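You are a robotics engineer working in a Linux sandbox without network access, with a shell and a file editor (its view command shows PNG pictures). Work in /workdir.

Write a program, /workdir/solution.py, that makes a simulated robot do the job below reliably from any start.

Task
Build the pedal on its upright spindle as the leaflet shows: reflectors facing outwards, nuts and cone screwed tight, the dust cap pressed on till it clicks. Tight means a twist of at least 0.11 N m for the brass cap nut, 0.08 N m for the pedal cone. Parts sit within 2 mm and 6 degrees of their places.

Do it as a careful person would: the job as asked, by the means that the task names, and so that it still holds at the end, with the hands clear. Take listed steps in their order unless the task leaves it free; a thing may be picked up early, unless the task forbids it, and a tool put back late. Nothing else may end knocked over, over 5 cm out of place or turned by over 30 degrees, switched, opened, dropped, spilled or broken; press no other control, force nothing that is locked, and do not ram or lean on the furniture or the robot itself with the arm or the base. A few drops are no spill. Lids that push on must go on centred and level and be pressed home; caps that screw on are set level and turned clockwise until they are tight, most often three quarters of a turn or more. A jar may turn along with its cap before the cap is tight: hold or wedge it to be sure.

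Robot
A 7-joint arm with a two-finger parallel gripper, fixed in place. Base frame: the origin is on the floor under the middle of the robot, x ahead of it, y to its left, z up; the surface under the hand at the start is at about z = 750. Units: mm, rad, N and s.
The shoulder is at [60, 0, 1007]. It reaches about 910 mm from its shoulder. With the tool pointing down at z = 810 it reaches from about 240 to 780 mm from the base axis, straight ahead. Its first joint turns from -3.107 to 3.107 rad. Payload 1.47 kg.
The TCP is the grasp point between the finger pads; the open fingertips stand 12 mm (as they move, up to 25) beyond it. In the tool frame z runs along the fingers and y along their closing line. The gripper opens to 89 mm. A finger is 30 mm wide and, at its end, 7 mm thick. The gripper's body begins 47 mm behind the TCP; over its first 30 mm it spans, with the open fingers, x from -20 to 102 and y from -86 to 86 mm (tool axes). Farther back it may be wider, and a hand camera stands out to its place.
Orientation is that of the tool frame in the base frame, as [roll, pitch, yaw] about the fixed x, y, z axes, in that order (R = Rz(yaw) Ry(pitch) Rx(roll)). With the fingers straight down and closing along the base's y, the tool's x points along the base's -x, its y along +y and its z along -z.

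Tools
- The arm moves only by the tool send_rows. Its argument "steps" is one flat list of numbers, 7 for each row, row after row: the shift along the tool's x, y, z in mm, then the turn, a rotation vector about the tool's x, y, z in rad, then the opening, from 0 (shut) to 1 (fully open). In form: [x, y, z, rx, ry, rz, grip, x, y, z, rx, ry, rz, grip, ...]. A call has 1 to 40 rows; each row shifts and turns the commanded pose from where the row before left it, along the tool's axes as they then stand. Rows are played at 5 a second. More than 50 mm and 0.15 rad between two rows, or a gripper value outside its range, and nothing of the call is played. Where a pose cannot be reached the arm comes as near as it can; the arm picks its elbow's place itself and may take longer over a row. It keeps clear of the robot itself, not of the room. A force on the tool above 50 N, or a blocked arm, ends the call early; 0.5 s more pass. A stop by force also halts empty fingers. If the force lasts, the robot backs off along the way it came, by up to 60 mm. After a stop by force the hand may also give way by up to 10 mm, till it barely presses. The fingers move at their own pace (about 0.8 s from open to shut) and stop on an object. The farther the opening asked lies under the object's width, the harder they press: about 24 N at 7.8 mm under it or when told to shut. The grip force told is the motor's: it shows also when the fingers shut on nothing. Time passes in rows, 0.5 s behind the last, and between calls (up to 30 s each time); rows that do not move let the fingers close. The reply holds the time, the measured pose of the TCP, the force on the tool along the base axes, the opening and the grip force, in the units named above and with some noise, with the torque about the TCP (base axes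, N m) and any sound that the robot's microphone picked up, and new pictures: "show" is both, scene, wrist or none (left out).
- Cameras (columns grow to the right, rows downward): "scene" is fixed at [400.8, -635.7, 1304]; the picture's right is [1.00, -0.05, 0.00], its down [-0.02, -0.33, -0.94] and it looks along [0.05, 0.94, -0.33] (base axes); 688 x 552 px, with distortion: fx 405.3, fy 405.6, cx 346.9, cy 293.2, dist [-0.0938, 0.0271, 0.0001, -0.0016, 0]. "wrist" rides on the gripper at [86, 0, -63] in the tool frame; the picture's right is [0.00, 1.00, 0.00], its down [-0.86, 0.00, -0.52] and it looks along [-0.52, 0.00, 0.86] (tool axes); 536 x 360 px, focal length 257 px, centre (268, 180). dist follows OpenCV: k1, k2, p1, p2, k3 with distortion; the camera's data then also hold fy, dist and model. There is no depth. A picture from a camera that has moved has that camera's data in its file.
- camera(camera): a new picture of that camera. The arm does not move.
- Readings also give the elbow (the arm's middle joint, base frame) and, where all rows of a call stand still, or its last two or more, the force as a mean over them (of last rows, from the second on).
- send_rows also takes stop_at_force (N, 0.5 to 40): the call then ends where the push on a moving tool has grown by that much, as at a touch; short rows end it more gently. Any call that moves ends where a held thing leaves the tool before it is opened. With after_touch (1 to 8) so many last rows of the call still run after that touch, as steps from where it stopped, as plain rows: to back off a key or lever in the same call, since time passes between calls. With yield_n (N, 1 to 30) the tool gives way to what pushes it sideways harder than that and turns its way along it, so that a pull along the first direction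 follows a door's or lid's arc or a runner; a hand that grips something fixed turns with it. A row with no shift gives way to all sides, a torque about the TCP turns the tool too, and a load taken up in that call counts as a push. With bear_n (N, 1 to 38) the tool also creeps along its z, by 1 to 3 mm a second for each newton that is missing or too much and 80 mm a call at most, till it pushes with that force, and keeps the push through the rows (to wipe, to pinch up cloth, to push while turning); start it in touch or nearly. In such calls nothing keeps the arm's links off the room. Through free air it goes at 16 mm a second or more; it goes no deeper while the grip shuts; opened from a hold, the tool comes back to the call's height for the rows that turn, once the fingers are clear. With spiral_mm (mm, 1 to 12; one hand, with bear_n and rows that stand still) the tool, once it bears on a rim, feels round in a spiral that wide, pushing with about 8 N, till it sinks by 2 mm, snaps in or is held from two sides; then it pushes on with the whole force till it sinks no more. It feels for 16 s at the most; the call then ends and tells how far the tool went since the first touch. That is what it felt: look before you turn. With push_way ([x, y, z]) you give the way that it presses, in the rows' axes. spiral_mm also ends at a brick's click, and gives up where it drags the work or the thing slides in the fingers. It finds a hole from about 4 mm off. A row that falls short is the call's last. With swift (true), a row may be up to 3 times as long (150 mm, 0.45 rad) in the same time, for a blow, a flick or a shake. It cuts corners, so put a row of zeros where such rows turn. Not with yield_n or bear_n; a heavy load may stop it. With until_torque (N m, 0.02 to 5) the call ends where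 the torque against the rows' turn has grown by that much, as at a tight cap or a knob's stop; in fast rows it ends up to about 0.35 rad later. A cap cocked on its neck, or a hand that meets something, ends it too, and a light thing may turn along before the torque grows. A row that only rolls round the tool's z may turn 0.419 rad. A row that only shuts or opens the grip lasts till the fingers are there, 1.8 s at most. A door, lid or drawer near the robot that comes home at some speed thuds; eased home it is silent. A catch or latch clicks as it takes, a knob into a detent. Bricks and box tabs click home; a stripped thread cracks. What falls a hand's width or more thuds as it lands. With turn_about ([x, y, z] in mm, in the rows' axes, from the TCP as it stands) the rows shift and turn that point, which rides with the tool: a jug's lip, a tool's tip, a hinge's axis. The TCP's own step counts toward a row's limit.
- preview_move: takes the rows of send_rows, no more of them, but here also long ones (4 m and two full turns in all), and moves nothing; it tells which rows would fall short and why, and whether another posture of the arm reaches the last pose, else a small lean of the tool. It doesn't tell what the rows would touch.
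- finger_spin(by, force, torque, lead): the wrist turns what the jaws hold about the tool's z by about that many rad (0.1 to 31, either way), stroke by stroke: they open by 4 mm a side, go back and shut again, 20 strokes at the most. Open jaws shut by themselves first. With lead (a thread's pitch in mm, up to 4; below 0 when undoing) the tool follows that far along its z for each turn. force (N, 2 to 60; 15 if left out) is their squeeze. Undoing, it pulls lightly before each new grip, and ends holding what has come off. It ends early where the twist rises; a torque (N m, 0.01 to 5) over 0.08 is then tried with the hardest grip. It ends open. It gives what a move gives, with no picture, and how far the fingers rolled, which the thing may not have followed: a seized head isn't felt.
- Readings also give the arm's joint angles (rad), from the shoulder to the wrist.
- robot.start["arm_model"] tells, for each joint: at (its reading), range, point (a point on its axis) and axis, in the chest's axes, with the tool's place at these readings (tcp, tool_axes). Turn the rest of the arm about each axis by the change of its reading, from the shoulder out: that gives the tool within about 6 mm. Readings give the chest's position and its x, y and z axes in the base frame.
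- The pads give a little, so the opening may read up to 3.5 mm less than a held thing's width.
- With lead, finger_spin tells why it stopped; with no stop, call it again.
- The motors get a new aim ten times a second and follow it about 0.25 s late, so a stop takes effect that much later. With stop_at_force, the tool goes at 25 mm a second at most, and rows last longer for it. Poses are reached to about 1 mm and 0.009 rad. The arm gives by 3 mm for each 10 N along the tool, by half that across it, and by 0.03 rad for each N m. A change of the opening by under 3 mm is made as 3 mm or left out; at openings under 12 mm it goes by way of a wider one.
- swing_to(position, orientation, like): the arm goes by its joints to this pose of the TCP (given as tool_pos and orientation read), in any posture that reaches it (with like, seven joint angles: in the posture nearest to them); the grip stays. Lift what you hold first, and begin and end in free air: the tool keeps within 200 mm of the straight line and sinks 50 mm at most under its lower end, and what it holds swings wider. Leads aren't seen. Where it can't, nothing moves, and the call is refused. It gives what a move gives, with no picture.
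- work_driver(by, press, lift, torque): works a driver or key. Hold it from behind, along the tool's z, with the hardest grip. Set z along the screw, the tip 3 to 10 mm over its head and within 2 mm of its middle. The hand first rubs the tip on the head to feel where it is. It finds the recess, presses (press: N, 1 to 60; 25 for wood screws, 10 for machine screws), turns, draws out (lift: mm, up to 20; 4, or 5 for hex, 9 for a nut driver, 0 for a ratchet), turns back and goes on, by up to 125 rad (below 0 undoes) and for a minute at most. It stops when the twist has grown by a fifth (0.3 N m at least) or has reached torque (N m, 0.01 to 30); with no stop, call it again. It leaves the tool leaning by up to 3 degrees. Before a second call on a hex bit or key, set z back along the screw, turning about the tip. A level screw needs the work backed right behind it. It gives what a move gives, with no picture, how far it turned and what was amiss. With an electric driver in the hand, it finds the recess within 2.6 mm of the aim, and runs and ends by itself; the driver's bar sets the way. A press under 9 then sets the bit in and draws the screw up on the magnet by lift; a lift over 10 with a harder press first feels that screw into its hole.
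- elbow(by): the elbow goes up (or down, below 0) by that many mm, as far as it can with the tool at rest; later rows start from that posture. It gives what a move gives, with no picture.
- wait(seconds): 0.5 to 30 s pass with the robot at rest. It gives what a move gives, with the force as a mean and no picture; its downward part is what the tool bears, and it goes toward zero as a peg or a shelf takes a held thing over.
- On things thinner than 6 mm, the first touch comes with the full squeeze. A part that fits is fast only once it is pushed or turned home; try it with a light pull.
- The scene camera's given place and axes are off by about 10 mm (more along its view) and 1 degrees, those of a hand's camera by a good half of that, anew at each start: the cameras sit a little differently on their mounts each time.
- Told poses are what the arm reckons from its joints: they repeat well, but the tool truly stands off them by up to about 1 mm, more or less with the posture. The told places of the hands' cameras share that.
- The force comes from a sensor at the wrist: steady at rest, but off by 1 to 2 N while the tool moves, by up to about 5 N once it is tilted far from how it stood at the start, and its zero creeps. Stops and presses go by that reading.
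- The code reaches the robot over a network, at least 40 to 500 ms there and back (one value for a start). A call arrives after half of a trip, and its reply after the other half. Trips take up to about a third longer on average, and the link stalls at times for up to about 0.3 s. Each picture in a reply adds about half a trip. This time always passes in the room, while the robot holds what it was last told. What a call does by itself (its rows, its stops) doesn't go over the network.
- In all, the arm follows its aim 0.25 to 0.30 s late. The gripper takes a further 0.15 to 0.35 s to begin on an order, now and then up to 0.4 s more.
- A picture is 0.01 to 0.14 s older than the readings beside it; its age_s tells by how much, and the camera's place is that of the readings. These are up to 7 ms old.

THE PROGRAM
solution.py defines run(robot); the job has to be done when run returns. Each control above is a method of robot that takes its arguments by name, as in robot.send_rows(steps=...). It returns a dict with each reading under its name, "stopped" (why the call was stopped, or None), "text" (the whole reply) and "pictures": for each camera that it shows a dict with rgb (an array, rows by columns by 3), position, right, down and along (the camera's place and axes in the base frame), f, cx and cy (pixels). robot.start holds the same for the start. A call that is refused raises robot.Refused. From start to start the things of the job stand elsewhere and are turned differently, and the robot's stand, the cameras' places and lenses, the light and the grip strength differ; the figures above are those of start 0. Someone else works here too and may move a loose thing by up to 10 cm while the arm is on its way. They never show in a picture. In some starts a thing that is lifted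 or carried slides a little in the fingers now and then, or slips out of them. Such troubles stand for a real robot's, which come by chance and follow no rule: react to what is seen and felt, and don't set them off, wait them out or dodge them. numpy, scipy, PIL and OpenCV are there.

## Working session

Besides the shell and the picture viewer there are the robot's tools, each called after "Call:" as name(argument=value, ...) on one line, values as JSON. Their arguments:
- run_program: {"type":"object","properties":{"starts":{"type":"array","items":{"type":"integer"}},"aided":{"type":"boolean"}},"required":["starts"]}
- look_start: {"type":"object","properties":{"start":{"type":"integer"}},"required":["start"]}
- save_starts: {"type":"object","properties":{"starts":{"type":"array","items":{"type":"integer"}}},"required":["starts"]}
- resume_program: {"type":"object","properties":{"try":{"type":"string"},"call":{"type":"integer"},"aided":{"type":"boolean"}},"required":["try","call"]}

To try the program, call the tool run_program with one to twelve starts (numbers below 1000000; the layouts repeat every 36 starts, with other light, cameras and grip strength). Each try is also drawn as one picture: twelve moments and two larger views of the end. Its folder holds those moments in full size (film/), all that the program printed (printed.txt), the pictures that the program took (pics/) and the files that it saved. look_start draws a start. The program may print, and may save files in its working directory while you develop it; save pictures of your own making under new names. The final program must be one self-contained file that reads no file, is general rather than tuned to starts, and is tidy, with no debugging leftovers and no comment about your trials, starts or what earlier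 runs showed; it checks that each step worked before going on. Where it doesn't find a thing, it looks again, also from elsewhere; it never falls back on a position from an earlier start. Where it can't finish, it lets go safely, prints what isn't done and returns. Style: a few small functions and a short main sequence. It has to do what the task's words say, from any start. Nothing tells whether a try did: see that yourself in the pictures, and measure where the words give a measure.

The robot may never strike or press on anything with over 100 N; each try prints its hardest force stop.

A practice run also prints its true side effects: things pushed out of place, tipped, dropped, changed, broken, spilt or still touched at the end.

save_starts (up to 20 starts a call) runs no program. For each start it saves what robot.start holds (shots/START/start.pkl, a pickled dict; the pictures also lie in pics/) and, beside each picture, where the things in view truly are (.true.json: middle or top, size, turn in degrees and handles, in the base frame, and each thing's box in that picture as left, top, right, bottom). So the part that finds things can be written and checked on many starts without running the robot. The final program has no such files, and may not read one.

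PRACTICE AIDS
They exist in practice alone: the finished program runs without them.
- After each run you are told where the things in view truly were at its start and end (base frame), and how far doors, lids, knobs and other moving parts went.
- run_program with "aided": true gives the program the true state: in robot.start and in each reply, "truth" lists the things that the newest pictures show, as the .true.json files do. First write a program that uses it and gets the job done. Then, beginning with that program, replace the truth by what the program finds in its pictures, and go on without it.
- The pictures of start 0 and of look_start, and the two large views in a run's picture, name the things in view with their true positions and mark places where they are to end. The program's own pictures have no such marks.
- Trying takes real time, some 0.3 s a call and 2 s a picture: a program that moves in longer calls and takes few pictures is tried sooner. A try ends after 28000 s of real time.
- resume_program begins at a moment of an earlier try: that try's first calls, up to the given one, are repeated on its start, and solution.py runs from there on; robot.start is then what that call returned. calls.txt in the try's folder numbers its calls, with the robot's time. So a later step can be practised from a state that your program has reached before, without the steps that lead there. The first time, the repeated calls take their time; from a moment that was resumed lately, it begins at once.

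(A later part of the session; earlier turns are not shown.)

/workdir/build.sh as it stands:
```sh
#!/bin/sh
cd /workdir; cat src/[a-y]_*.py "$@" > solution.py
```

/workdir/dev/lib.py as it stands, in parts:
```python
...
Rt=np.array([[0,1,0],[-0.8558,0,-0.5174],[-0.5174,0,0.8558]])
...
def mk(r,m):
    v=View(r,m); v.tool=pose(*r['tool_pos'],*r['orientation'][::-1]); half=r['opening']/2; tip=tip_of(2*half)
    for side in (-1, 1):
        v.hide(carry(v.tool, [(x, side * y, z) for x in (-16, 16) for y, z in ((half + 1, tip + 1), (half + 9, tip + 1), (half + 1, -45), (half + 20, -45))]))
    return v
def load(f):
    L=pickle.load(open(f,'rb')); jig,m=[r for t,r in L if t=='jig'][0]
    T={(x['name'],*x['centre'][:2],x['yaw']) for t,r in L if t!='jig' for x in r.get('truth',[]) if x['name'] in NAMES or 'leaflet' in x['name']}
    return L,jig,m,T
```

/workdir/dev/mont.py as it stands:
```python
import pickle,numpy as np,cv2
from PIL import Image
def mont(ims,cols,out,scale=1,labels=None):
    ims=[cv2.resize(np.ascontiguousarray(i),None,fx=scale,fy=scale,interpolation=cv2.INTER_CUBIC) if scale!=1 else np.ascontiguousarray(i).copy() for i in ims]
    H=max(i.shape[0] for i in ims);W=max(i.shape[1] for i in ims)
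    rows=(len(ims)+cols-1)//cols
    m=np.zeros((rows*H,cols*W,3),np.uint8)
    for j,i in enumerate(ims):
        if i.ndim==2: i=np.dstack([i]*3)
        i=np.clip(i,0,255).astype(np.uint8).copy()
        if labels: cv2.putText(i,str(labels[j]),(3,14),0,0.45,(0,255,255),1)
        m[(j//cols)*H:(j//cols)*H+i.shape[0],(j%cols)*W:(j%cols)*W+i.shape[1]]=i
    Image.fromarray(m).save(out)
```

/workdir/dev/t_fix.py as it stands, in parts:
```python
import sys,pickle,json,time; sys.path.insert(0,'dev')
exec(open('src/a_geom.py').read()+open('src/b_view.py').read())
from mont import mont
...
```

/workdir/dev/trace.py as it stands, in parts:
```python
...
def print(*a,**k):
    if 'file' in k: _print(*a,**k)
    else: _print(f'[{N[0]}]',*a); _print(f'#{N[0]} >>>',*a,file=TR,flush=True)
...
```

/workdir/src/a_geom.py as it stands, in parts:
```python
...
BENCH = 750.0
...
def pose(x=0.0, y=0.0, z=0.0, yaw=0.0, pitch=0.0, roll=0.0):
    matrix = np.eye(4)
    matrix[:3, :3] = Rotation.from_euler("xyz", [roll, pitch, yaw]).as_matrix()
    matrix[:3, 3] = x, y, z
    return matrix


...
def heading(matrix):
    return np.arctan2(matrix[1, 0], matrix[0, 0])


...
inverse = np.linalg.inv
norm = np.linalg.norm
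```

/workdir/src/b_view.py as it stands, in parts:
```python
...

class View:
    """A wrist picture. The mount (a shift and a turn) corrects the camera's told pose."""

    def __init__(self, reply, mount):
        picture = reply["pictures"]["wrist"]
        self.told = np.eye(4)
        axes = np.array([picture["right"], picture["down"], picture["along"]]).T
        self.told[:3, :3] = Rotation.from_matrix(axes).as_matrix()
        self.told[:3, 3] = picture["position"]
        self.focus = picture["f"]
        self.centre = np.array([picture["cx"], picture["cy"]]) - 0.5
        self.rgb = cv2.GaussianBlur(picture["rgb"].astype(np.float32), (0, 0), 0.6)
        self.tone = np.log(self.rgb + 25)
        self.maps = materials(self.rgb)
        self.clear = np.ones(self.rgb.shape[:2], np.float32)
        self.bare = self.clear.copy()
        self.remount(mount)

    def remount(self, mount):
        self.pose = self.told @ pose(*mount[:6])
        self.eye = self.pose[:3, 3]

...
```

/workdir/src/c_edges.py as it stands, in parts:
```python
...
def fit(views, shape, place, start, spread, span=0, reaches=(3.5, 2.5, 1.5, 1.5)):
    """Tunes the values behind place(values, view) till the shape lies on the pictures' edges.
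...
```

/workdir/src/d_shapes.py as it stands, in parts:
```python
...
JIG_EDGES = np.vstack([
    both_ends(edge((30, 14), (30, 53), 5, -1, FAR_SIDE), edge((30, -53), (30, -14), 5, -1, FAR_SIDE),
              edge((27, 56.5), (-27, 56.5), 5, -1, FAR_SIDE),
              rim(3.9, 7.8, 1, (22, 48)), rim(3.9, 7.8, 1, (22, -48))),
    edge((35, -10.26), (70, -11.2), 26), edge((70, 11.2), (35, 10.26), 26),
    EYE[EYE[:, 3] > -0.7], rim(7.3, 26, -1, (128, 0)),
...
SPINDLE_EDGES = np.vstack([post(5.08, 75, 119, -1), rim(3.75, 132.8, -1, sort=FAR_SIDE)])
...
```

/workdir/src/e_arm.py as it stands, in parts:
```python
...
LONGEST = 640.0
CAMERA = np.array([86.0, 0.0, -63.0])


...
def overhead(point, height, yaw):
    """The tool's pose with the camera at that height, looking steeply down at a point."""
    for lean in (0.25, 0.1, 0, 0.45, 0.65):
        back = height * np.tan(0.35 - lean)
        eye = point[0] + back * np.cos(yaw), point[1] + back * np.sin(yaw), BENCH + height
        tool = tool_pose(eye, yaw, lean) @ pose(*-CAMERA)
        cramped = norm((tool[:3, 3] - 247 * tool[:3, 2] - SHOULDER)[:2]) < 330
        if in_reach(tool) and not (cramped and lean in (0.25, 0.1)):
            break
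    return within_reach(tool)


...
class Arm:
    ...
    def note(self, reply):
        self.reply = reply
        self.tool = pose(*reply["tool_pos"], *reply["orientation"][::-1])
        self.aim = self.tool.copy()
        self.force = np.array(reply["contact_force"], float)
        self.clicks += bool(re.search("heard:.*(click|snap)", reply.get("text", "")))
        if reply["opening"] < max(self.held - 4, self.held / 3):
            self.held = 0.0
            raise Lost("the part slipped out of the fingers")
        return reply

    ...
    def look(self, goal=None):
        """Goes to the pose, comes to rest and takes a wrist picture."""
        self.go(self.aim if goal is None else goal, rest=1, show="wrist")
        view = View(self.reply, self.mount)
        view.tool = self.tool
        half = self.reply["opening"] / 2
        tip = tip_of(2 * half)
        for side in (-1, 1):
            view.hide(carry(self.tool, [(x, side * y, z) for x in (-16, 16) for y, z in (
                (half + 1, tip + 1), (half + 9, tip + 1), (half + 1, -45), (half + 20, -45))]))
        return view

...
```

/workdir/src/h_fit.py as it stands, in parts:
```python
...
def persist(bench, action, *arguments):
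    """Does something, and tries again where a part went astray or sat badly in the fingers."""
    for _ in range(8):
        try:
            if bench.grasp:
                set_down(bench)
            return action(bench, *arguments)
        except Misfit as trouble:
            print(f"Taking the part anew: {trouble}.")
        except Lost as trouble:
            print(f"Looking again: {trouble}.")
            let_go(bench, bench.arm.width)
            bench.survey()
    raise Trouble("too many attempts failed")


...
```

View /workdir/start0/pics/000_scene.png

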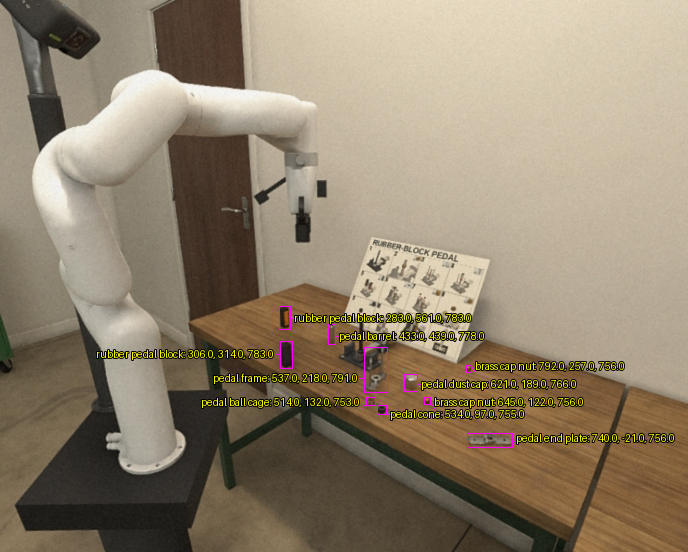

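```bash
cd /workdir && cat dev/run_from.py dev/res.sh; ls runs/035_start6; cut -c1-220 runs/035_start6/trace.txt | head -150; cat runs/035_start6/printed.txt
```

```text
def run(robot):
    robot=Tracer(robot); b,s=restore(robot,BLOB,NCALL)
    for p in b.parts: p.place[2,3]=b.jig[2,3]
    try:
        for step in STEPS[s.get('step',0):STOP]:
            MARK(b,step)
            if step.kind is FRAME: persist(b,clear_round_fixture)
            persist(b,put_on,step)
    finally: dump()
#!/bin/sh
# res.sh RUN N runfile
cd /workdir; python3 -c "
import base64;print('\nBLOB=%r;NCALL=$2'%base64.b64encode(open('runs/$1/state$2.pkl','rb').read()))" > /tmp/blob.py
./build.sh dev/trace.py /tmp/blob.py $3
calls.txt
film
film.png
log.pkl
pics
printed.txt
solution.py
state144.pkl
state163.pkl
state277.pkl
trace.txt
#144 ===== lower ball cage
#144 state saved
145 travel<take<fetch 11  t319.9 r172 [ -82.7 -112.6  176.4] y-0.53 F [0.5 0.6 0.1] Tz -0.01 w 33.5 0.0 
146 straighten<travel<take 0  t321.8 r173 [ -82.5 -112.6  176.1] y-0.53 F [0.4 0.6 0.2] Tz 0.0 w 33.5 0.1 
147 take<fetch<put_on 2  t323.2 r174 [ -81.7 -113.3  116.7] y-0.53 F [0.4 0.5 0.3] Tz 0.0 w 33.5 0.1 
148 take<fetch<put_on 3 {'stop_at_force': 5} t327.6 r175 [ -82.2 -113.    30. ] y-0.53 F [0.3 0.6 0.3] Tz 0.0 w 33.5 0.0 
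149 look<take<fetch 2 {'show': 'wrist'} t329.0 r176 [ -82.2 -112.9   27. ] y-0.53 F [0.4 0.3 0.2] Tz -0.01 w 33.5 0.0 
#149 before ball cage [-0.16  0.17  0.    0.  ] 0.987 lean 0.0
150 grip<take<fetch 3  t331.4 r178 [ -82.2 -112.9   27.1] y-0.53 F [0.3 0.3 0.2] Tz 0.01 w 19.2 25.2 
151 look<take<fetch 2 {'show': 'wrist'} t332.8 r179 [ -82.2 -112.9   27.1] y-0.53 F [0.4 0.3 0.2] Tz 0.0 w 19.2 25.5 
#151 held [-0.02  1.03  0.    0.  ] 0.957 [ 0.43 -1.03 27.11] 19.2
152 take<fetch<put_on 3  t334.6 r180 [ -82.5 -112.8  117.9] y-0.53 F [0.6 0.5 0.1] Tz 0.0 w 19.2 25.5 
153 take<fetch<put_on 2  t336.0 r181 [ -82.3 -112.6  177.5] y-0.53 F [0.5 0.4 0. ] Tz 0.0 w 19.2 25.6 
154 travel<bring<put_on 8  t338.5 r183 [ -0.9   0.5 177.4] y-1.57 F [0.3 0.4 0. ] Tz -0.01 w 19.2 25.5 
155 look<bring<put_on 2 {'show': 'wrist'} t339.9 r184 [ -1.2   0.3 177.6] y-1.56 F [0.3 0.2 0. ] Tz 0.0 w 19.2 25.5 
#155 carried [-0.21 -0.51  0.    0.  ] 0.603
156 insert<put_on<persist 1  t341.3 r185 [ -0.9   0.2 162.6] y-1.56 F [0.4 0.5 0.1] Tz 0.0 w 19.2 25.1 
157 lower<insert<put_on 26 {'stop_at_force': 5} t348.2 r189 [-0.8 -0.3 93.1] y-1.56 F [0.5 0.2 0.4] Tz -0.01 w 19.2 25.8 
#157 poke 0 [ 0.25 -0.67 -2.  ]
158 grip<let_go<put_on 3  t350.2 r190 [-0.8 -0.3 93.1] y-1.56 F [0.4 0.3 0.4] Tz -0.01 w 25.1 0.0 
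159 let_go<put_on<persist 3  t351.7 r191 [ -0.9   0.5 179. ] y-1.56 F [0.2 0.7 0.2] Tz 0.0 w 25.1 0.0 
160 travel<look<seated 1  t353.5 r191 [  0.   -0.3 179. ] y-1.56 F [0.3 0.7 0.2] Tz -0.01 w 50.0 0.1 
161 look<look<seated 2 {'show': 'wrist'} t354.8 r192 [  0.   -0.3 179. ] y-1.57 F [0.1 0.7 0.3] Tz 0.0 w 50.0 0.1 
162 travel<look<seated 22  t360.5 r194 [  0.2   0.1 179. ] y1.57 F [0.1 0.5 0.3] Tz 0.0 w 50.0 0.1 
163 look<look<seated 2 {'show': 'wrist'} t361.9 r195 [  0.2   0.2 179. ] y1.57 F [0.2 0.6 0.4] Tz -0.01 w 50.0 0.1 
#163 seated lower ball cage [0.08 0.04 0.44 0.  ] 0.597
#163 ===== frame
#163 state saved
164 travel<take<shift 14  t366.3 r197 [ -3.4  92.7 181.8] y-0.41 F [0.3 0.4 0.3] Tz 0.0 w 39.2 0.0 
165 take<shift<clear_round_fixture 2  t367.6 r198 [ -3.7  93.6 121.5] y-0.41 F [0.6 0.6 0.2] Tz -0.01 w 39.2 0.1 
166 take<shift<clear_round_fixture 3 {'stop_at_force': 5} t372.1 r199 [-4.5 92.3 34.5] y-0.41 F [0.3 0.3 0.4] Tz 0.0 w 39.2 0.0 
167 look<take<shift 2 {'show': 'wrist'} t373.5 r200 [-4.  92.2 31.6] y-0.41 F [0.3 0.3 0.3] Tz 0.0 w 39.2 0.2 
#167 before end plate [ 0.58 -0.08  0.   -0.  ] 0.747 lean 0.0
168 grip<take<shift 3  t375.9 r202 [-4.  92.3 31.6] y-0.41 F [0.2 0.5 0.4] Tz 0.0 w 25.1 26.5 
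169 look<take<shift 2 {'show': 'wrist'} t377.2 r203 [-4.  92.3 31.6] y-0.41 F [0.4 0.4 0.5] Tz 0.0 w 25.1 25.9 
#169 held [-0.01 -0.84  0.    0.  ] 0.702 [-0.36 -0.84 31.62] 25.1
170 take<shift<clear_round_fixture 3  t379.0 r205 [ -4.5  93.  121.5] y-0.41 F [ 0.7  0.3 -0.5] Tz 0.0 w 25.1 25.7 
171 take<shift<clear_round_fixture 2  t380.5 r206 [ -4.3  92.1 182. ] y-0.41 F [0.3 0.3 0.4] Tz -0.01 w 15.1 0.0 stopped in row 2: the held thing left the tool; the commanded pose is 
#171 >>> Looking again: the part slipped out of the fingers.
172 grip<let_go<persist 3  t382.1 r207 [ -4.3  92.1 182. ] y-0.41 F [0.1 0.3 0.4] Tz -0.01 w 15.1 0.1 
173 let_go<persist<run 1  t383.2 r207 [ -4.3  92.1 182. ] y-0.41 F [0.1 0.4 0.4] Tz -0.02 w 15.1 0.0 
174 travel<look<sweep 9  t386.0 r208 [175.7 339.1 337.8] y-0.00 F [0.4 0.5 0.7] Tz -0.01 w 15.1 0.1 
175 straighten<travel<look 0  t387.9 r209 [175.7 339.2 337.8] y-0.00 F [0.6 0.1 0.2] Tz -0.01 w 15.1 0.0 
176 look<look<sweep 2 {'show': 'wrist'} t389.3 r210 [174.5 339.8 338.4] y-0.00 F [0.4 0.4 0.5] Tz -0.03 w 15.1 0.0 
177 travel<look<sweep 5  t391.5 r211 [  7.4 379.7 268.5] y-0.00 F [0.3 0.1 0.7] Tz 0.0 w 15.1 0.0 
178 look<look<sweep 2 {'show': 'wrist'} t392.9 r212 [  7.5 379.8 268.6] y-0.00 F [0.3 0.4 0.5] Tz -0.02 w 15.1 0.1 
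179 travel<look<sweep 5  t395.3 r213 [ 16.9 190.  267.9] y-0.00 F [0.4 0.6 0.4] Tz -0.02 w 15.1 0.0 
180 look<look<sweep 2 {'show': 'wrist'} t396.6 r214 [ 17.  190.1 267.6] y-0.00 F [0.3 0.6 0.4] Tz -0.03 w 15.1 0.0 
181 travel<look<sweep 5  t398.8 r215 [ 17.1   0.1 267.2] y-0.00 F [0.4 0.5 0.3] Tz -0.03 w 15.1 0.0 
182 straighten<travel<look 0  t400.6 r215 [ 17.3   0.1 266.7] y-0.00 F [0.2 0.5 0.5] Tz -0.02 w 15.1 0.1 
183 look<look<sweep 2 {'show': 'wrist'} t402.0 r216 [ 16.9   0.2 269.1] y-0.00 F [0.2 0.5 0.1] Tz -0.03 w 15.1 0.1 
184 travel<look<sweep 5  t404.2 r217 [  17.7 -190.6  268.6] y0.00 F [0.1 0.3 0.4] Tz -0.02 w 15.1 0.1 
185 straighten<travel<look 0  t405.6 r218 [  18.1 -190.7  268.6] y0.00 F [0.4 0.5 0.3] Tz -0.02 w 15.1 0.1 
186 look<look<sweep 2 {'show': 'wrist'} t407.0 r218 [  17.3 -190.1  268.8] y0.00 F [0.3 0.4 0.4] Tz -0.01 w 15.1 0.1 
187 travel<look<sweep 5  t409.1 r219 [   7.5 -380.   268.6] y0.00 F [0.1 0.5 0.4] Tz -0.02 w 15.1 0.1 
188 straighten<travel<look 0  t410.7 r220 [   8.  -379.4  268.7] y0.00 F [0.2 0.4 0.4] Tz -0.02 w 15.1 0.1 
189 look<look<sweep 2 {'show': 'wrist'} t412.1 r221 [   7.3 -380.6  268.3] y0.00 F [0.2 0.5 0.2] Tz -0.02 w 15.1 0.0 
190 travel<look<sweep 4  t414.1 r221 [ 106.8 -340.2  327. ] y-0.00 F [0.  0.4 0.6] Tz -0.03 w 15.1 0.0 
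191 look<look<sweep 2 {'show': 'wrist'} t415.5 r222 [ 107.8 -340.4  326.8] y0.00 F [0.1 0.5 0.4] Tz -0.03 w 15.1 0.1 
192 travel<look<close_views 18  t427.4 r233 [-11.1  79.6 176.2] y2.09 F [0.2 0.5 0. ] Tz -0.01 w 15.1 0.1 
193 straighten<travel<look 0  t429.2 r234 [-10.9  79.7 176. ] y2.09 F [0.1 0.3 0.3] Tz 0.01 w 15.1 0.1 
194 look<look<close_views 2 {'show': 'wrist'} t430.6 r235 [-10.8  79.9 176.2] y2.09 F [0.1 0.3 0.2] Tz 0.01 w 15.1 0.1 
195 travel<look<close_views 15  t434.8 r236 [ -9.8  80.4 176.3] y-0.01 F [0.2 0.5 0. ] Tz -0.01 w 15.1 0.0 
196 look<look<close_views 2 {'show': 'wrist'} t436.1 r237 [ -9.7  80.5 176.3] y-0.01 F [0.3 0.4 0.1] Tz 0.0 w 15.1 0.2 
197 travel<look<close_views 15  t440.3 r238 [-10.  80. 176.] y-2.10 F [0.5 0.1 0.2] Tz 0.0 w 15.1 0.1 
198 straighten<travel<look 0  t442.1 r239 [ -9.8  80.2 175.8] y-2.10 F [0.3 0.3 0.2] Tz 0.0 w 15.1 0.0 
199 look<look<close_views 2 {'show': 'wrist'} t443.5 r240 [ -9.5  80.2 176.2] y-2.11 F [0.3 0.3 0.1] Tz 0.0 w 15.1 0.2 
200 travel<take<shift 7  t448.4 r244 [109.8 -42.7 180.4] y-1.32 F [0.4 0.4 0.5] Tz 0.0 w 33.2 0.0 
201 travel<take<shift 1  t449.5 r244 [120.5 -42.1 180.9] y-1.32 F [0.2 0.5 0.1] Tz 0.01 w 33.2 0.1 
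202 take<shift<clear_round_fixture 2  t450.9 r245 [120.6 -41.9 120.3] y-1.32 F [0.1 0.7 0.3] Tz 0.01 w 33.2 0.1 
203 take<shift<clear_round_fixture 3 {'stop_at_force': 5} t455.4 r246 [120.4 -42.7  33.9] y-1.32 F [0.3 0.4 0.2] Tz 0.01 w 33.2 0.0 
204 look<take<shift 2 {'show': 'wrist'} t456.7 r247 [119.9 -42.4  30.8] y-1.32 F [0.  0.8 0.1] Tz 0.01 w 33.2 0.1 
#204 before cone [-0.16  0.17  0.    0.  ] 0.462 lean 0.2
205 grip<take<shift 3  t459.1 r249 [119.9 -42.3  30.9] y-1.32 F [0.  0.8 0.2] Tz 0.02 w 18.1 25.0 
206 look<take<shift 2 {'show': 'wrist'} t460.5 r250 [119.9 -42.3  30.9] y-1.32 F [0.  0.8 0.1] Tz 0.02 w 18.1 25.4 
#206 held [0.53 1.1  0.   0.  ] 0.393 [-14.31  -1.1   28.66] 18.1
207 take<shift<clear_round_fixture 3  t462.3 r251 [119.8 -42.2 120.3] y-1.32 F [ 0.5  0.7 -0.1] Tz 0.0 w 18.1 25.8 
208 take<shift<clear_round_fixture 2  t463.6 r252 [120.6 -42.3 180.5] y-1.32 F [ 0.3  0.9 -0.6] Tz 0.01 w 18.1 25.1 
209 travel<set_down<shift 1  t464.9 r253 [110.4 -42.2 180.4] y-1.32 F [-0.1  0.7 -0.6] Tz 0.01 w 18.1 25.8 
210 travel<set_down<shift 6  t467.1 r255 [  47.2 -175.1  181.3] y-0.53 F [0.3 0.8 0.1] Tz -0.01 w 18.1 25.4 
211 set_down<shift<clear_round_fixture 2  t468.4 r256 [  47.1 -175.6  121.4] y-0.53 F [ 0.2  0.8 -0.1] Tz -0.02 w 18.1 24.6 
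212 set_down<shift<clear_round_fixture 2  t469.8 r257 [  45.9 -175.3   50.4] y-0.53 F [ 0.2  0.7 -0.1] Tz -0.01 w 18.1 25.3 
213 lower<set_down<shift 18 {'stop_at_force': 3} t473.4 r259 [  46.6 -175.3   36.7] y-0.53 F [0.1 0.6 0.5] Tz 0.0 w 18.1 25.0 stopped in row 13: the force on the tool changed by as much as was ask
#213 set down [-0.1  -0.11  5.8 ]
214 grip<let_go<set_down 3  t475.3 r260 [  46.6 -175.3   36.7] y-0.53 F [0.1 0.6 0.3] Tz -0.01 w 33.2 0.1 
215 let_go<set_down<shift 3  t476.9 r260 [  46.2 -175.3  126.2] y-0.53 F [ 0.1  0.4 -0.1] Tz 0.0 w 33.2 0.0 
216 let_go<set_down<shift 2  t478.3 r261 [  47.4 -175.1  178.5] y-0.53 F [0.2 0.7 0.2] Tz -0.01 w 33.2 0.0 
217 travel<look<close_views 16  t482.4 r263 [  40.8 -169.8  175.9] y1.56 F [0.1 0.5 0. ] Tz 0.01 w 33.2 0.0 
218 look<look<close_views 2 {'show': 'wrist'} t483.8 r263 [  40.7 -169.9  175.8] y1.56 F [0.  0.4 0.1] Tz -0.01 w 33.2 0.0 
219 travel<look<close_views 15  t488.0 r265 [  40.7 -170.4  175.8] y-0.54 F [0.  0.3 0.1] Tz 0.0 w 33.2 0.0 
220 straighten<travel<look 0  t489.5 r266 [  40.7 -170.7  175.7] y-0.54 F [ 0.1  0.5 -0.1] Tz 0.01 w 33.2 0.0 
221 look<look<close_views 2 {'show': 'wrist'} t490.9 r266 [  40.1 -169.5  175.8] y-0.54 F [-0.1  0.6 -0.3] Tz 0.0 w 33.2 0.0 
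222 travel<look<close_views 15  t495.1 r268 [  40.2 -169.7  176. ] y-2.64 F [0.1 0.6 0.2] Tz 0.01 w 33.2 0.0 
223 look<look<close_views 2 {'show': 'wrist'} t496.4 r269 [  40.3 -169.7  176.1] y-2.64 F [0.  0.7 0.2] Tz 0.01 w 33.2 0.1 
224 travel<take<shift 13  t502.0 r273 [-15.6  89.  184.1] y-1.00 F [ 0.2  0.3 -0.1] Tz -0.01 w 39.2 0.0 
225 take<shift<clear_round_fixture 2  t503.4 r273 [-15.5  88.6 123.7] y-1.00 F [0.  0.5 0. ] Tz 0.01 w 39.2 0.1 
226 take<shift<clear_round_fixture 3 {'stop_at_force': 5} t507.8 r275 [-15.4  88.2  36.9] y-1.00 F [-0.1  0.5  0.2] Tz -0.01 w 39.2 0.2 
227 look<take<shift 2 {'show': 'wrist'} t509.2 r276 [-15.   88.1  33.9] y-1.00 F [0.  0.6 0.1] Tz 0.0 w 39.2 0.2 
#227 before end plate [ 2.52 -2.14  0.    0.03] 0.369 lean -0.2
228 grip<take<shift 3  t511.6 r277 [-14.7  88.6  35.5] y-1.00 F [0.8 0.6 2.8] Tz 0.01 w 25.1 26.0 
229 look<take<shift 2 {'show': 'wrist'} t512.9 r279 [-14.8  88.6  35.5] y-1.00 F [0.6 0.5 2.7] Tz 0.0 w 25.1 26.0 
#229 held [-0.51  0.31  0.   -0.  ] 0.356 [12.49 -0.01 33.72] 25.1
230 take<shift<clear_round_fixture 3  t514.8 r281 [-15.2  88.9 124.4] y-1.00 F [ 0.2  0.6 -0.1] Tz 0.01 w 25.1 25.9 
231 take<shift<clear_round_fixture 2  t516.1 r282 [-15.7  88.7 184.4] y-1.00 F [ 0.2  0.8 -0.6] Tz 0.01 w 25.1 25.5 
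232 travel<set_down<shift 11  t519.3 r285 [-44.  366.7 185.3] y0.48 F [0.1 0.8 0. ] Tz 0.03 w 15.1 0.0 heard: thud | stopped in row 11: the held thing left the tool; the commanded pose is
#232 >>> Looking again: the part slipped out of the fingers.
233 grip<let_go<persist 3  t520.9 r286 [-44.3 366.8 185.2] y0.48 F [0.1 0.6 0.1] Tz 0.02 w 15.1 0.1 
234 let_go<persist<run 1  t522.0 r287 [-44.3 366.8 185.3] y0.48 F [0.1 0.7 0.1] Tz 0.02 w 15.1 0.0 
235 travel<look<sweep 7  t524.5 r288 [174.5 339.5 339.3] y-0.00 F [-0.1  0.7  0.3] Tz -0.02 w 15.1 0.2 
236 look<look<sweep 2 {'show': 'wrist'} t525.9 r289 [174.3 339.3 338.9] y-0.00 F [0.1 0.6 0.2] Tz -0.02 w 15.1 0.1 
237 travel<look<sweep 5  t528.1 r290 [  7.3 379.7 268.2] y-0.00 F [0.  0.7 0.3] Tz -0.02 w 15.1 0.2 
238 straighten<travel<look 0  t529.5 r290 [  7.9 379.4 268.2] y-0.00 F [0.3 0.7 0.3] Tz -0.02 w 15.1 0.1 
239 look<look<sweep 2 {'show': 'wrist'} t530.9 r291 [  6.6 380.5 268.4] y-0.00 F [0.1 0.6 0.4] Tz -0.02 w 15.1 0.0 
240 travel<look<sweep 5  t533.1 r292 [ 16.7 189.9 267.9] y-0.00 F [0.  0.7 0. ] Tz -0.03 w 15.1 0.1 
241 look<look<sweep 2 {'show': 'wrist'} t534.5 r292 [ 16.9 190.3 268.2] y-0.00 F [0.2 0.7 0.1] Tz -0.02 w 15.1 0.1 
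242 travel<look<sweep 5  t537.5 r294 [ 17.7   1.  268.7] y-0.00 F [0.3 0.6 0.1] Tz -0.02 w 15.1 0.1 
243 straighten<travel<look 0  t540.0 r294 [ 17.9   0.9 269.5] y-0.00 F [0.1 0.8 0.3] Tz -0.02 w 15.1 0.0 
244 look<look<sweep 2 {'show': 'wrist'} t541.4 r295 [ 17.4  -0.  268.5] y0.00 F [0.  0.8 0.2] Tz -0.02 w 15.1 0.0 
245 travel<look<sweep 5  t544.4 r296 [  17.5 -189.3  268.6] y0.00 F [0.1 0.8 0.3] Tz -0.02 w 15.1 0.0 
246 straighten<travel<look 0  t546.6 r297 [  17.3 -189.5  268.5] y0.00 F [0.2 0.7 0.4] Tz -0.02 w 15.1 0.2 
247 look<look<sweep 2 {'show': 'wrist'} t548.0 r298 [  17.3 -189.4  268.5] y0.00 F [0.2 0.8 0.4] Tz -0.02 w 15.1 0.0 
248 travel<look<sweep 5  t550.2 r299 [   7.7 -380.3  269.5] y0.00 F [0.3 0.6 0.2] Tz -0.02 w 15.1 0.1 
249 look<look<sweep 2 {'show': 'wrist'} t551.6 r300 [   7.6 -379.8  269.3] y0.00 F [0.1 1.1 0.3] Tz -0.03 w 15.1 0.0 
250 travel<look<sweep 4  t553.5 r300 [ 107.9 -339.4  326.8] y-0.00 F [0.1 0.7 0.5] Tz -0.06 w 15.1 0.0 
251 look<look<sweep 2 {'show': 'wrist'} t554.9 r301 [ 108.3 -339.2  326.2] y-0.00 F [0.  0.8 0.2] Tz -0.05 w 15.1 0.2 
252 travel<look<close_views 22  t568.0 r313 [-22.3 306.5 176.1] y2.66 F [0.1 0.8 0.2] Tz 0.0 w 15.1 0.0 
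253 straighten<travel<look 0  t569.8 r313 [-22.1 306.1 176.5] y2.66 F [0.  0.8 0.2] Tz 0.0 w 15.1 0.0 
254 look<look<close_views 2 {'show': 'wrist'} t571.2 r314 [-22.6 306.1 175.3] y2.66 F [0.  0.9 0.4] Tz 0.0 w 15.1 0.1 
255 travel<look<close_views 15  t575.4 r316 [-22.3 306.3 175.3] y0.56 F [0.1 0.7 0.2] Tz 0.0 w 15.1 0.0 
256 look<look<close_views 2 {'show': 'wrist'} t576.7 r317 [-22.4 306.4 175.2] y0.57 F [0.1 0.8 0.2] Tz 0.0 w 15.1 0.1 
257 travel<look<close_views 15  t580.9 r318 [-22.4 306.1 175.7] y-1.54 F [0.1 0.9 0. ] Tz 0.0 w 15.1 0.0 
258 look<look<close_views 2 {'show': 'wrist'} t582.3 r319 [-22.5 306.2 175.7] y-1.53 F [0.1 0.9 0. ] Tz -0.01 w 15.1 0.0 
259 travel<take<fetch 9  t586.4 r322 [-85.7 -16.8 228.4] y-0.26 F [0.4 0.8 0.1] Tz -0.01 w 80.5 0.0 
260 straighten<travel<take 0  t588.3 r322 [-85.7 -16.7 227.9] y-0.26 F [0.2 0.9 0.2] Tz 0.0 w 80.5 0.0 
261 take<fetch<put_on 2  t589.6 r323 [-87.1 -17.2 169.5] y-0.26 F [0.1 0.8 0.1] Tz 0.0 w 80.5 0.1 
262 take<fetch<put_on 3 {'stop_at_force': 5} t594.1 r324 [-86.9 -16.7  83.1] y-0.26 F [0.3 0.8 0.1] Tz 0.0 w 80.5 0.1 
263 look<take<fetch 2 {'show': 'wrist'} t595.5 r325 [-86.6 -16.6  79.8] y-0.26 F [0.3 0.8 0.4] Tz 0.0 w 80.5 0.0 
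#263 before frame [0.02 0.34 0.   0.  ] 0.871 lean 0.0
264 grip<take<fetch 3  t597.9 r326 [-86.4 -16.5  80.1] y-0.26 F [0.2 0.9 0.2] Tz -0.01 w 66.7 26.8 
265 look<take<fetch 2 {'show': 'wrist'} t599.2 r328 [-86.5 -16.5  80.1] y-0.26 F [0.1 0.7 0.4] Tz -0.01 w 66.7 27.0 
#265 held [ 0.89  0.04  0.   -0.  ] 0.875 [-0.69 -0.89 80.11] 66.7
266 take<fetch<put_on 3  t601.0 r329 [-87.  -16.2 170.7] y-0.26 F [ 0.4  0.7 -0.4] Tz 0.0 w 66.7 27.2 
267 take<fetch<put_on 2  t602.4 r330 [-86.8 -16.7 229.6] y-0.26 F [ 0.   0.8 -0.8] Tz 0.0 w 66.7 26.6 
268 travel<bring<put_on 3  t604.1 r331 [  0.9  -0.6 229.7] y0.01 F [ 0.2  0.5 -0.6] Tz -0.01 w 66.7 27.0 
269 look<bring<put_on 2 {'show': 'wrist'} t605.5 r332 [  0.5  -0.8 229.8] y0.01 F [ 0.1  0.5 -0.6] Tz -0.01 w 66.7 27.5 
#269 carried [-0.29 -0.44  0.    0.  ] 0.768
270 insert<put_on<persist 1  t606.9 r333 [  0.6  -0.5 216.2] y0.01 F [-0.1  0.9 -0.7] Tz -0.01 w 66.7 26.8 
271 lower<insert<put_on 29 {'stop_at_force': 5} t615.0 r339 [  1.5  -0.6 116.3] y0.01 F [-1.2  1.   3.3] Tz -0.01 w 66.7 26.6 
#271 poke 0 [ 0.67 -0.01  0.2 ]
272 grip<let_go<put_on 3  t617.2 r340 [  1.5  -0.6 116.3] y0.01 F [0.  0.7 0.2] Tz 0.01 w 72.9 0.0 
[171] Looking again: the part slipped out of the fingers.
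[232] Looking again: the part slipped out of the fingers.
[288] Taking the part anew: the part slid in the fingers.
[310] Looking again: the part slipped out of the fingers.
[330] Looking again: the barrel was not found.
[349] Looking again: the barrel was not found.
[367] Looking again: the barrel was not found.
[385] Looking again: the barrel was not found.
[404] Looking again: the barrel was not found.
[423] Looking again: the barrel was not found.
Traceback (most recent call last):
  File "solution.py", line 1257, in run
    persist(b,put_on,step)
    ~~~~~~~^^^^^^^^^^^^^^^
  File "solution.py", line 1181, in persist
    raise Trouble("too many attempts failed")
<run_path>.Trouble: too many attempts failed
```

```bash
cd /workdir && cat > dev/t_rigid.py <<'E'
exec(open('/workdir/dev/lib.py').read())
import glob
NOM=np.eye(4); NOM[:3,:3]=Rotation.from_matrix(Rt.T).as_matrix(); NOM[:3,3]=CAMERA
for f in sorted(glob.glob('/workdir/runs/01[4-7]*/log.pkl')):
    try: L,jig,m,T=load(f)
    except Exception as e: print(f,e); continue
    R=[r for t,r in L if t!='jig']
    tags=[t for t,r in L if t!='jig']
    # calibration views: those near spindle
    idx=[i for i,r in enumerate(R) if norm(np.array(r['tool_pos'][:2])-jig[:2,3])<6][:8]
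    out=[]
    for mode in (0,1):
        vs=[mk(R[i],m) for i in idx]
        if mode:
            for v in vs: v.told=v.tool@NOM
        shape=np.vstack([JIG_EDGES,SPINDLE_EDGES])
        val=np.r_[jig[:2,3],BENCH,heading(jig),m]
        for _ in range(2): val,sh=fit(vs,shape,mounted_jig,val,[10,10,1,0.03,8,8,12,.015,.015,.015])
        # per view shift
        offs=[]
        for v in vs:
            v.remount(val[4:]); o,s=fit([v],shape,lambda x,_:pose(*x)@pose(*val[:4]),np.zeros(2),[3,3],0,(2,1.5)); offs.append(o)
        out.append((round(sh,3),np.sqrt(np.mean(np.square(offs))).round(3),val[:3].round(2)))
    print(f[14:26],len(idx),out)
    d=np.array([(inverse(mk(R[i],m).tool@NOM)@mk(R[i],m).told)[:3,3] for i in idx]); print(d.round(2).tolist())
E
python3 dev/t_rigid.py
```

```text
Traceback (most recent call last):
  File "/workdir/dev/t_rigid.py", line 18, in <module>
    for _ in range(2): val,sh=fit(vs,shape,mounted_jig,val,[10,10,1,0.03,8,8,12,.015,.015,.015])
                              ~~~^^^^^^^^^^^^^^^^^^^^^^^^^^^^^^^^^^^^^^^^^^^^^^^^^^^^^^^^^^^^^^^
  File "<string>", line 284, in fit
ValueError: need at least one array to concatenate
```

```bash
cd /workdir && python3 - <<'E'
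exec(open('/workdir/dev/lib.py').read())
for f in ['runs/015_start110/log.pkl','runs/017_start6/log.pkl']:
    L,jig,m,T=load(f)
    print(jig[:3,3],m)
    for t,r in L[:14]:
        if t!='jig': print(t,r['n'],r['tool_pos'],list(r['pictures']['wrist'].keys()) if r['n']<4 else '')
E
```

```text
[544.207 219.125 749.123] [ 1.743 -7.756 16.924 -0.004  0.003  0.003  0.001]Traceback (most recent call last):
  File "<stdin>", line 6, in <module>
KeyError: 'n'
```

```bash
cd /workdir && python3 - <<'E'
exec(open('/workdir/dev/lib.py').read())
for f in ['runs/016_start146/log.pkl','runs/017_start6/log.pkl']:
    L,jig,m,T=load(f)
    print(jig[:3,3],m)
    for t,r in L[:14]:
        if t!='jig': print(t,r['tool_pos'],list(r['pictures']['wrist'].keys()))
E
```

```text
[544.536 219.595 749.516] [ 4.103  2.402 -5.893 -0.004  0.002 -0.002]
find [511.5, 246.5, 1088.2] ['position', 'right', 'down', 'along', 'f', 'cx', 'cy', 'age_s', 'rgb']
find [545.2, 225.4, 1060.2] ['position', 'right', 'down', 'along', 'f', 'cx', 'cy', 'age_s', 'rgb']
find [545.3, 225.0, 934.2] ['position', 'right', 'down', 'along', 'f', 'cx', 'cy', 'age_s', 'rgb']
find [545.3, 225.4, 1020.2] ['position', 'right', 'down', 'along', 'f', 'cx', 'cy', 'age_s', 'rgb']
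find [545.2, 224.9, 924.4] ['position', 'right', 'down', 'along', 'f', 'cx', 'cy', 'age_s', 'rgb']
find [545.1, 225.5, 925.0] ['position', 'right', 'down', 'along', 'f', 'cx', 'cy', 'age_s', 'rgb']
find [545.5, 225.5, 945.3] ['position', 'right', 'down', 'along', 'f', 'cx', 'cy', 'age_s', 'rgb']
find [545.2, 225.4, 924.9] ['position', 'right', 'down', 'along', 'f', 'cx', 'cy', 'age_s', 'rgb']
find [545.2, 224.8, 1020.5] ['position', 'right', 'down', 'along', 'f', 'cx', 'cy', 'age_s', 'rgb']
survey [428.3, 584.2, 1087.8] ['position', 'right', 'down', 'along', 'f', 'cx', 'cy', 'age_s', 'rgb']
survey [281.6, 494.0, 1018.1] ['position', 'right', 'down', 'along', 'f', 'cx', 'cy', 'age_s', 'rgb']
survey [422.7, 366.2, 1018.3] ['position', 'right', 'down', 'along', 'f', 'cx', 'cy', 'age_s', 'rgb']
survey [556.8, 232.5, 1017.4] ['position', 'right', 'down', 'along', 'f', 'cx', 'cy', 'age_s', 'rgb']
[440.471 -79.395 749.086] [ 1.966  1.855  5.578 -0.005  0.002  0.007]
find [511.6, -247.5, 1087.6] ['position', 'right', 'down', 'along', 'f', 'cx', 'cy', 'age_s', 'rgb']
find [440.5, -77.2, 1060.1] ['position', 'right', 'down', 'along', 'f', 'cx', 'cy', 'age_s', 'rgb']
find [440.9, -77.8, 934.6] ['position', 'right', 'down', 'along', 'f', 'cx', 'cy', 'age_s', 'rgb']
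find [440.8, -77.1, 1020.3] ['position', 'right', 'down', 'along', 'f', 'cx', 'cy', 'age_s', 'rgb']
find [440.6, -77.2, 924.9] ['position', 'right', 'down', 'along', 'f', 'cx', 'cy', 'age_s', 'rgb']
find [440.5, -77.7, 925.3] ['position', 'right', 'down', 'along', 'f', 'cx', 'cy', 'age_s', 'rgb']
find [440.2, -77.6, 945.4] ['position', 'right', 'down', 'along', 'f', 'cx', 'cy', 'age_s', 'rgb']
find [440.5, -77.9, 925.4] ['position', 'right', 'down', 'along', 'f', 'cx', 'cy', 'age_s', 'rgb']
find [440.8, -77.4, 1020.1] ['position', 'right', 'down', 'along', 'f', 'cx', 'cy', 'age_s', 'rgb']
survey [613.5, 261.1, 1088.3] ['position', 'right', 'down', 'along', 'f', 'cx', 'cy', 'age_s', 'rgb']
survey [445.5, 299.8, 1017.4] ['position', 'right', 'down', 'along', 'f', 'cx', 'cy', 'age_s', 'rgb']
survey [456.8, 110.4, 1017.7] ['position', 'right', 'down', 'along', 'f', 'cx', 'cy', 'age_s', 'rgb']
survey [457.2, -79.4, 1017.0] ['position', 'right', 'down', 'along', 'f', 'cx', 'cy', 'age_s', 'rgb']
```

```bash
cd /workdir && sed -i 's/<6\]\[:8\]/<15][:8]/; s/np.r_\[jig\[:2,3\],BENCH,heading(jig),m\]/np.r_[jig[:2,3],BENCH,heading(jig),m[:6]]/' dev/t_rigid.py && python3 dev/t_rigid.py
```

```text
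014_start108 8 [(np.float64(0.641), np.float64(0.117), array([509.77, 326.64, 749.85])), (np.float64(0.634), np.float64(0.122), array([509.28, 326.27, 750.04]))]
[[-0.6, -0.76, -0.43], [0.24, -0.63, -0.33], [0.6, -0.24, -0.38], [0.56, -0.62, -0.41], [-0.29, -0.3, -0.78], [-0.73, -0.28, -0.16], [-0.23, 0.29, 0.18], [-0.51, 0.34, 0.2]]
014_start109 8 [(np.float64(0.678), np.float64(0.101), array([615.07,  78.07, 749.32])), (np.float64(0.67), np.float64(0.135), array([614.93,  78.26, 749.89]))]
[[0.41, -0.35, -0.1], [0.56, 0.02, -0.2], [0.3, 0.28, 0.22], [0.2, -0.17, -0.19], [0.27, -0.27, -0.12], [-0.03, -0.37, -0.63], [-0.53, -0.41, -0.17], [-0.24, -0.16, -0.33]]
/workdir/runs/014_start110/log.pkl list index out of range
015_start110 8 [(np.float64(0.606), np.float64(0.094), array([544.21, 219.13, 749.1 ])), (np.float64(0.611), np.float64(0.157), array([544.54, 219.19, 749.96]))]
[[0.73, 0.12, -0.07], [0.5, 0.55, 0.01], [-0.24, 0.16, 0.09], [0.08, 0.28, 0.4], [0.29, -0.3, 0.14], [0.93, -0.19, -0.51], [0.34, -0.44, -0.27], [0.22, -0.1, -0.3]]
015_start111 8 [(np.float64(0.591), np.float64(0.101), array([509.45, 325.68, 750.24])), (np.float64(0.561), np.float64(0.207), array([509.13, 325.01, 750.45]))]
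[[-0.35, -0.59, -0.5], [0.11, -0.95, -0.18], [0.83, -0.68, -0.15], [0.42, -0.68, -0.37], [-0.45, -0.68, -0.38], [-0.52, -0.3, -0.18], [-0.62, 0.16, -0.09], [-0.68, -0.03, 0.38]]
015_start119 8 [(np.float64(0.713), np.float64(0.114), array([ 390.78, -379.88,  749.68])), (np.float64(0.717), np.float64(0.097), array([ 390.02, -379.78,  748.96]))]
[[-0.89, -0.19, -0.08], [-0.49, -0.8, -0.58], [0.05, -0.59, -0.56], [0.37, -0.9, -0.63], [-0.74, -0.71, -0.18], [-0.72, 0.45, 0.0], [0.04, 0.41, 0.36], [-0.1, 0.46, 0.55]]
015_start123 8 [(np.float64(0.657), np.float64(0.109), array([473.6 , 432.94, 749.6 ])), (np.float64(0.653), np.float64(0.185), array([473.44, 432.18, 750.24]))]
[[0.04, -0.43, -0.26], [0.39, -0.56, 0.3], [0.28, -0.16, -0.03], [0.56, -0.34, -0.49], [-0.02, -0.71, -0.52], [-0.65, -0.03, -0.32], [-0.3, -0.12, 0.13], [-0.58, 0.05, 0.11]]
015_start125 8 [(np.float64(0.585), np.float64(0.209), array([ 540.46, -129.73,  750.34])), (np.float64(0.588), np.float64(0.208), array([ 539.91, -129.82,  749.95]))]
[[-0.43, -0.59, -0.52], [0.11, -0.6, -0.15], [0.73, -0.54, -0.21], [0.57, -0.19, -0.46], [-0.33, -0.73, -0.53], [-0.43, 0.37, -0.07], [-0.61, 0.22, 0.1], [-0.16, 0.14, 0.32]]
015_start128 8 [(np.float64(0.64), np.float64(0.132), array([491.05, 220.1 , 750.55])), (np.float64(0.633), np.float64(0.164), array([490.81, 219.71, 751.3 ]))]
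[[0.16, -0.7, -0.57], [0.49, -0.59, -0.26], [0.68, 0.04, 0.11], [0.73, -0.12, -0.22], [0.03, -0.63, -0.66], [-0.39, -0.51, -0.76], [-0.66, -0.14, -0.11], [-0.4, -0.44, -0.31]]
016_start146 8 [(np.float64(0.653), np.float64(0.123), array([544.53, 219.6 , 749.47])), (np.float64(0.656), np.float64(0.154), array([544.89, 218.91, 750.08]))]
[[-0.88, 0.23, 0.29], [-0.64, -0.31, -0.32], [-0.5, -0.99, -0.45], [-0.18, -0.58, -0.44], [-0.77, 0.03, -0.07], [-0.4, 0.09, 0.39], [0.04, 0.32, 0.11], [0.49, 0.32, 0.34]]
016_start159 8 [(np.float64(0.645), np.float64(0.141), array([473.4 , 432.04, 749.11])), (np.float64(0.658), np.float64(0.11), array([473.86, 431.64, 749.72]))]
[[-0.66, -0.4, 0.08], [-0.27, -0.49, -0.37], [0.28, -0.65, -0.47], [0.04, -0.67, -0.46], [-0.67, -0.25, -0.24], [-0.44, 0.18, -0.04], [-0.09, 0.23, 0.17], [-0.3, 0.56, 0.03]]
016_start161 8 [(np.float64(0.61), np.float64(0.165), array([ 541.4 , -129.51,  748.9 ])), (np.float64(0.596), np.float64(0.167), array([ 541.14, -129.94,  749.12]))]
[[-0.26, -0.55, -0.25], [-0.06, -0.72, -0.15], [0.08, -0.54, -0.24], [0.14, -0.85, -0.2], [-0.63, -0.31, 0.09], [-0.53, -0.15, -0.14], [0.1, 0.04, 0.19], [-0.15, -0.07, 0.12]]
016_start179 8 [(np.float64(0.612), np.float64(0.118), array([544.04, 289.95, 749.68])), (np.float64(0.614), np.float64(0.14), array([544.28, 290.15, 749.46]))]
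[[0.35, 0.26, 0.12], [-0.02, 0.56, 0.04], [-0.58, 0.41, -0.1], [-0.36, 0.28, 0.29], [0.46, 0.27, 0.16], [0.59, -0.19, -0.32], [0.47, -0.26, -0.66], [0.79, -0.8, -0.28]]
017_start6/l 8 [(np.float64(0.616), np.float64(0.085), array([440.48, -79.39, 749.02])), (np.float64(0.613), np.float64(0.117), array([439.77, -80.09, 749.27]))]
[[-0.32, -0.36, -0.27], [-0.24, -0.52, -0.13], [0.11, -0.78, -0.5], [0.31, -0.66, -0.43], [-0.62, -0.48, -0.2], [-0.61, -0.07, -0.21], [-0.26, 0.42, 0.34], [-0.21, 0.29, 0.14]]
```

```bash
cd /workdir && python3 - <<'E'
import re
def sub(f,a,b):
    s=open(f).read(); assert a in s,(f,a); open(f,'w').write(s.replace(a,b))
sub('src/b_view.py','''class View:
    """A wrist picture. The mount (a shift and a turn) corrects the camera's told pose."""

    def __init__(self, reply, mount):
        picture = reply["pictures"]["wrist"]
        self.told = np.eye(4)
        axes = np.array([picture["right"], picture["down"], picture["along"]]).T
        self.told[:3, :3] = Rotation.from_matrix(axes).as_matrix()
        self.told[:3, 3] = picture["position"]
''','''CAMERA = pose(86, 0, -63, np.pi / 2, 0, -0.5437)


def tool_of(reply):
    return pose(*reply["tool_pos"], *reply["orientation"][::-1])


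class View:
    """A wrist picture. The mount (a shift and a turn) corrects the camera's nominal pose."""

    def __init__(self, reply, mount):
        picture = reply["pictures"]["wrist"]
        self.tool = tool_of(reply)
''')
sub('src/b_view.py','self.pose = self.told @ pose(*mount[:6])','self.pose = self.tool @ CAMERA @ pose(*mount)')
sub('src/e_arm.py','CAMERA = np.array([86.0, 0.0, -63.0])\n','')
sub('src/e_arm.py','pose(*-CAMERA)','pose(*-CAMERA[:3, 3])')
sub('src/e_arm.py','self.tool = pose(*reply["tool_pos"], *reply["orientation"][::-1])','self.tool = tool_of(reply)')
sub('src/e_arm.py','        view.tool = self.tool\n','')
sub('src/h_fit.py','''    for _ in range(8):
        try:
            if bench.grasp:''','''    for _ in range(5):
        try:
            if bench.grasp:''')
E
python3 - <<'E'
exec(open('/workdir/dev/lib.py').read())
print(CAMERA)
L,jig,m,T=load('/workdir/runs/035_start6/log.pkl')
P={r['n']:(t,r) for t,r in L if t!='jig'}
print([(n,t) for n,(t,r) in P.items() if 'barrel' in t and ('take' in t or 'bring' in t)])
import glob,json
for f in sorted(glob.glob('/workdir/shots/*/pics/*wrist.json'))[:8]:
    print(f,json.load(open(f)))
E
```

```text
[[  0.     -0.856  -0.517  86.   ]
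 [  1.      0.      0.      0.   ]
 [  0.     -0.517   0.856 -63.   ]
 [  0.      0.      0.      1.   ]]
[(282, 'barrel:look<take<fetch'), (284, 'barrel:look<take<fetch'), (288, 'barrel:look<bring<put_on'), (306, 'barrel:look<take<fetch'), (308, 'barrel:look<take<fetch')]
/workdir/shots/0/pics/000_wrist.json {'position': [279.8, 283.2, 1182.7], 'right': [0.0012, 1.0, 0.0003], 'down': [0.8558, -0.0011, 0.5174], 'along': [0.5174, -0.0004, -0.8558], 'f': 257.4, 'cx': 268.0, 'cy': 180.0, 'age_s': 0.03}
/workdir/shots/1/pics/000_wrist.json {'position': [283.4, 279.4, 1146.6], 'right': [0.0026, 1.0, 0.0013], 'down': [0.8559, -0.0029, 0.5171], 'along': [0.5171, -0.0003, -0.8559], 'f': 257.4, 'cx': 268.0, 'cy': 180.0, 'age_s': 0.029}
/workdir/shots/10/pics/000_wrist.json {'position': [36.2, 435.5, 1215.9], 'right': [0.0016, 1.0, 0.0023], 'down': [0.856, -0.0026, 0.517], 'along': [0.517, 0.0012, -0.856], 'f': 257.4, 'cx': 268.0, 'cy': 180.0, 'age_s': 0.031}
/workdir/shots/11/pics/000_wrist.json {'position': [75.9, -448.7, 1111.4], 'right': [0.0004, 1.0, 0.002], 'down': [0.8555, -0.0015, 0.5179], 'along': [0.5179, 0.0014, -0.8555], 'f': 257.4, 'cx': 268.0, 'cy': 180.0, 'age_s': 0.036}
/workdir/shots/12/pics/000_wrist.json {'position': [316.0, -230.2, 1132.5], 'right': [-0.0008, 1.0, 0.0], 'down': [0.8557, 0.0007, 0.5175], 'along': [0.5175, 0.0004, -0.8557], 'f': 257.4, 'cx': 268.0, 'cy': 180.0, 'age_s': 0.113}
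/workdir/shots/13/pics/000_wrist.json {'position': [299.3, 69.6, 1196.9], 'right': [-0.0024, 1.0, -0.0002], 'down': [0.8552, 0.0021, 0.5183], 'along': [0.5183, 0.0011, -0.8552], 'f': 257.4, 'cx': 268.0, 'cy': 180.0, 'age_s': 0.046}
/workdir/shots/14/pics/000_wrist.json {'position': [255.1, 156.8, 1157.6], 'right': [-0.0013, 1.0, -0.0008], 'down': [0.8555, 0.0016, 0.5178], 'along': [0.5178, 0.0, -0.8555], 'f': 257.4, 'cx': 268.0, 'cy': 180.0, 'age_s': 0.026}
/workdir/shots/15/pics/000_wrist.json {'position': [108.9, 416.1, 1178.0], 'right': [-0.0005, 1.0, 0.0013], 'down': [0.856, -0.0002, 0.5169], 'along': [0.5169, 0.0013, -0.856], 'f': 257.4, 'cx': 268.0, 'cy': 180.0, 'age_s': 0.02}
```

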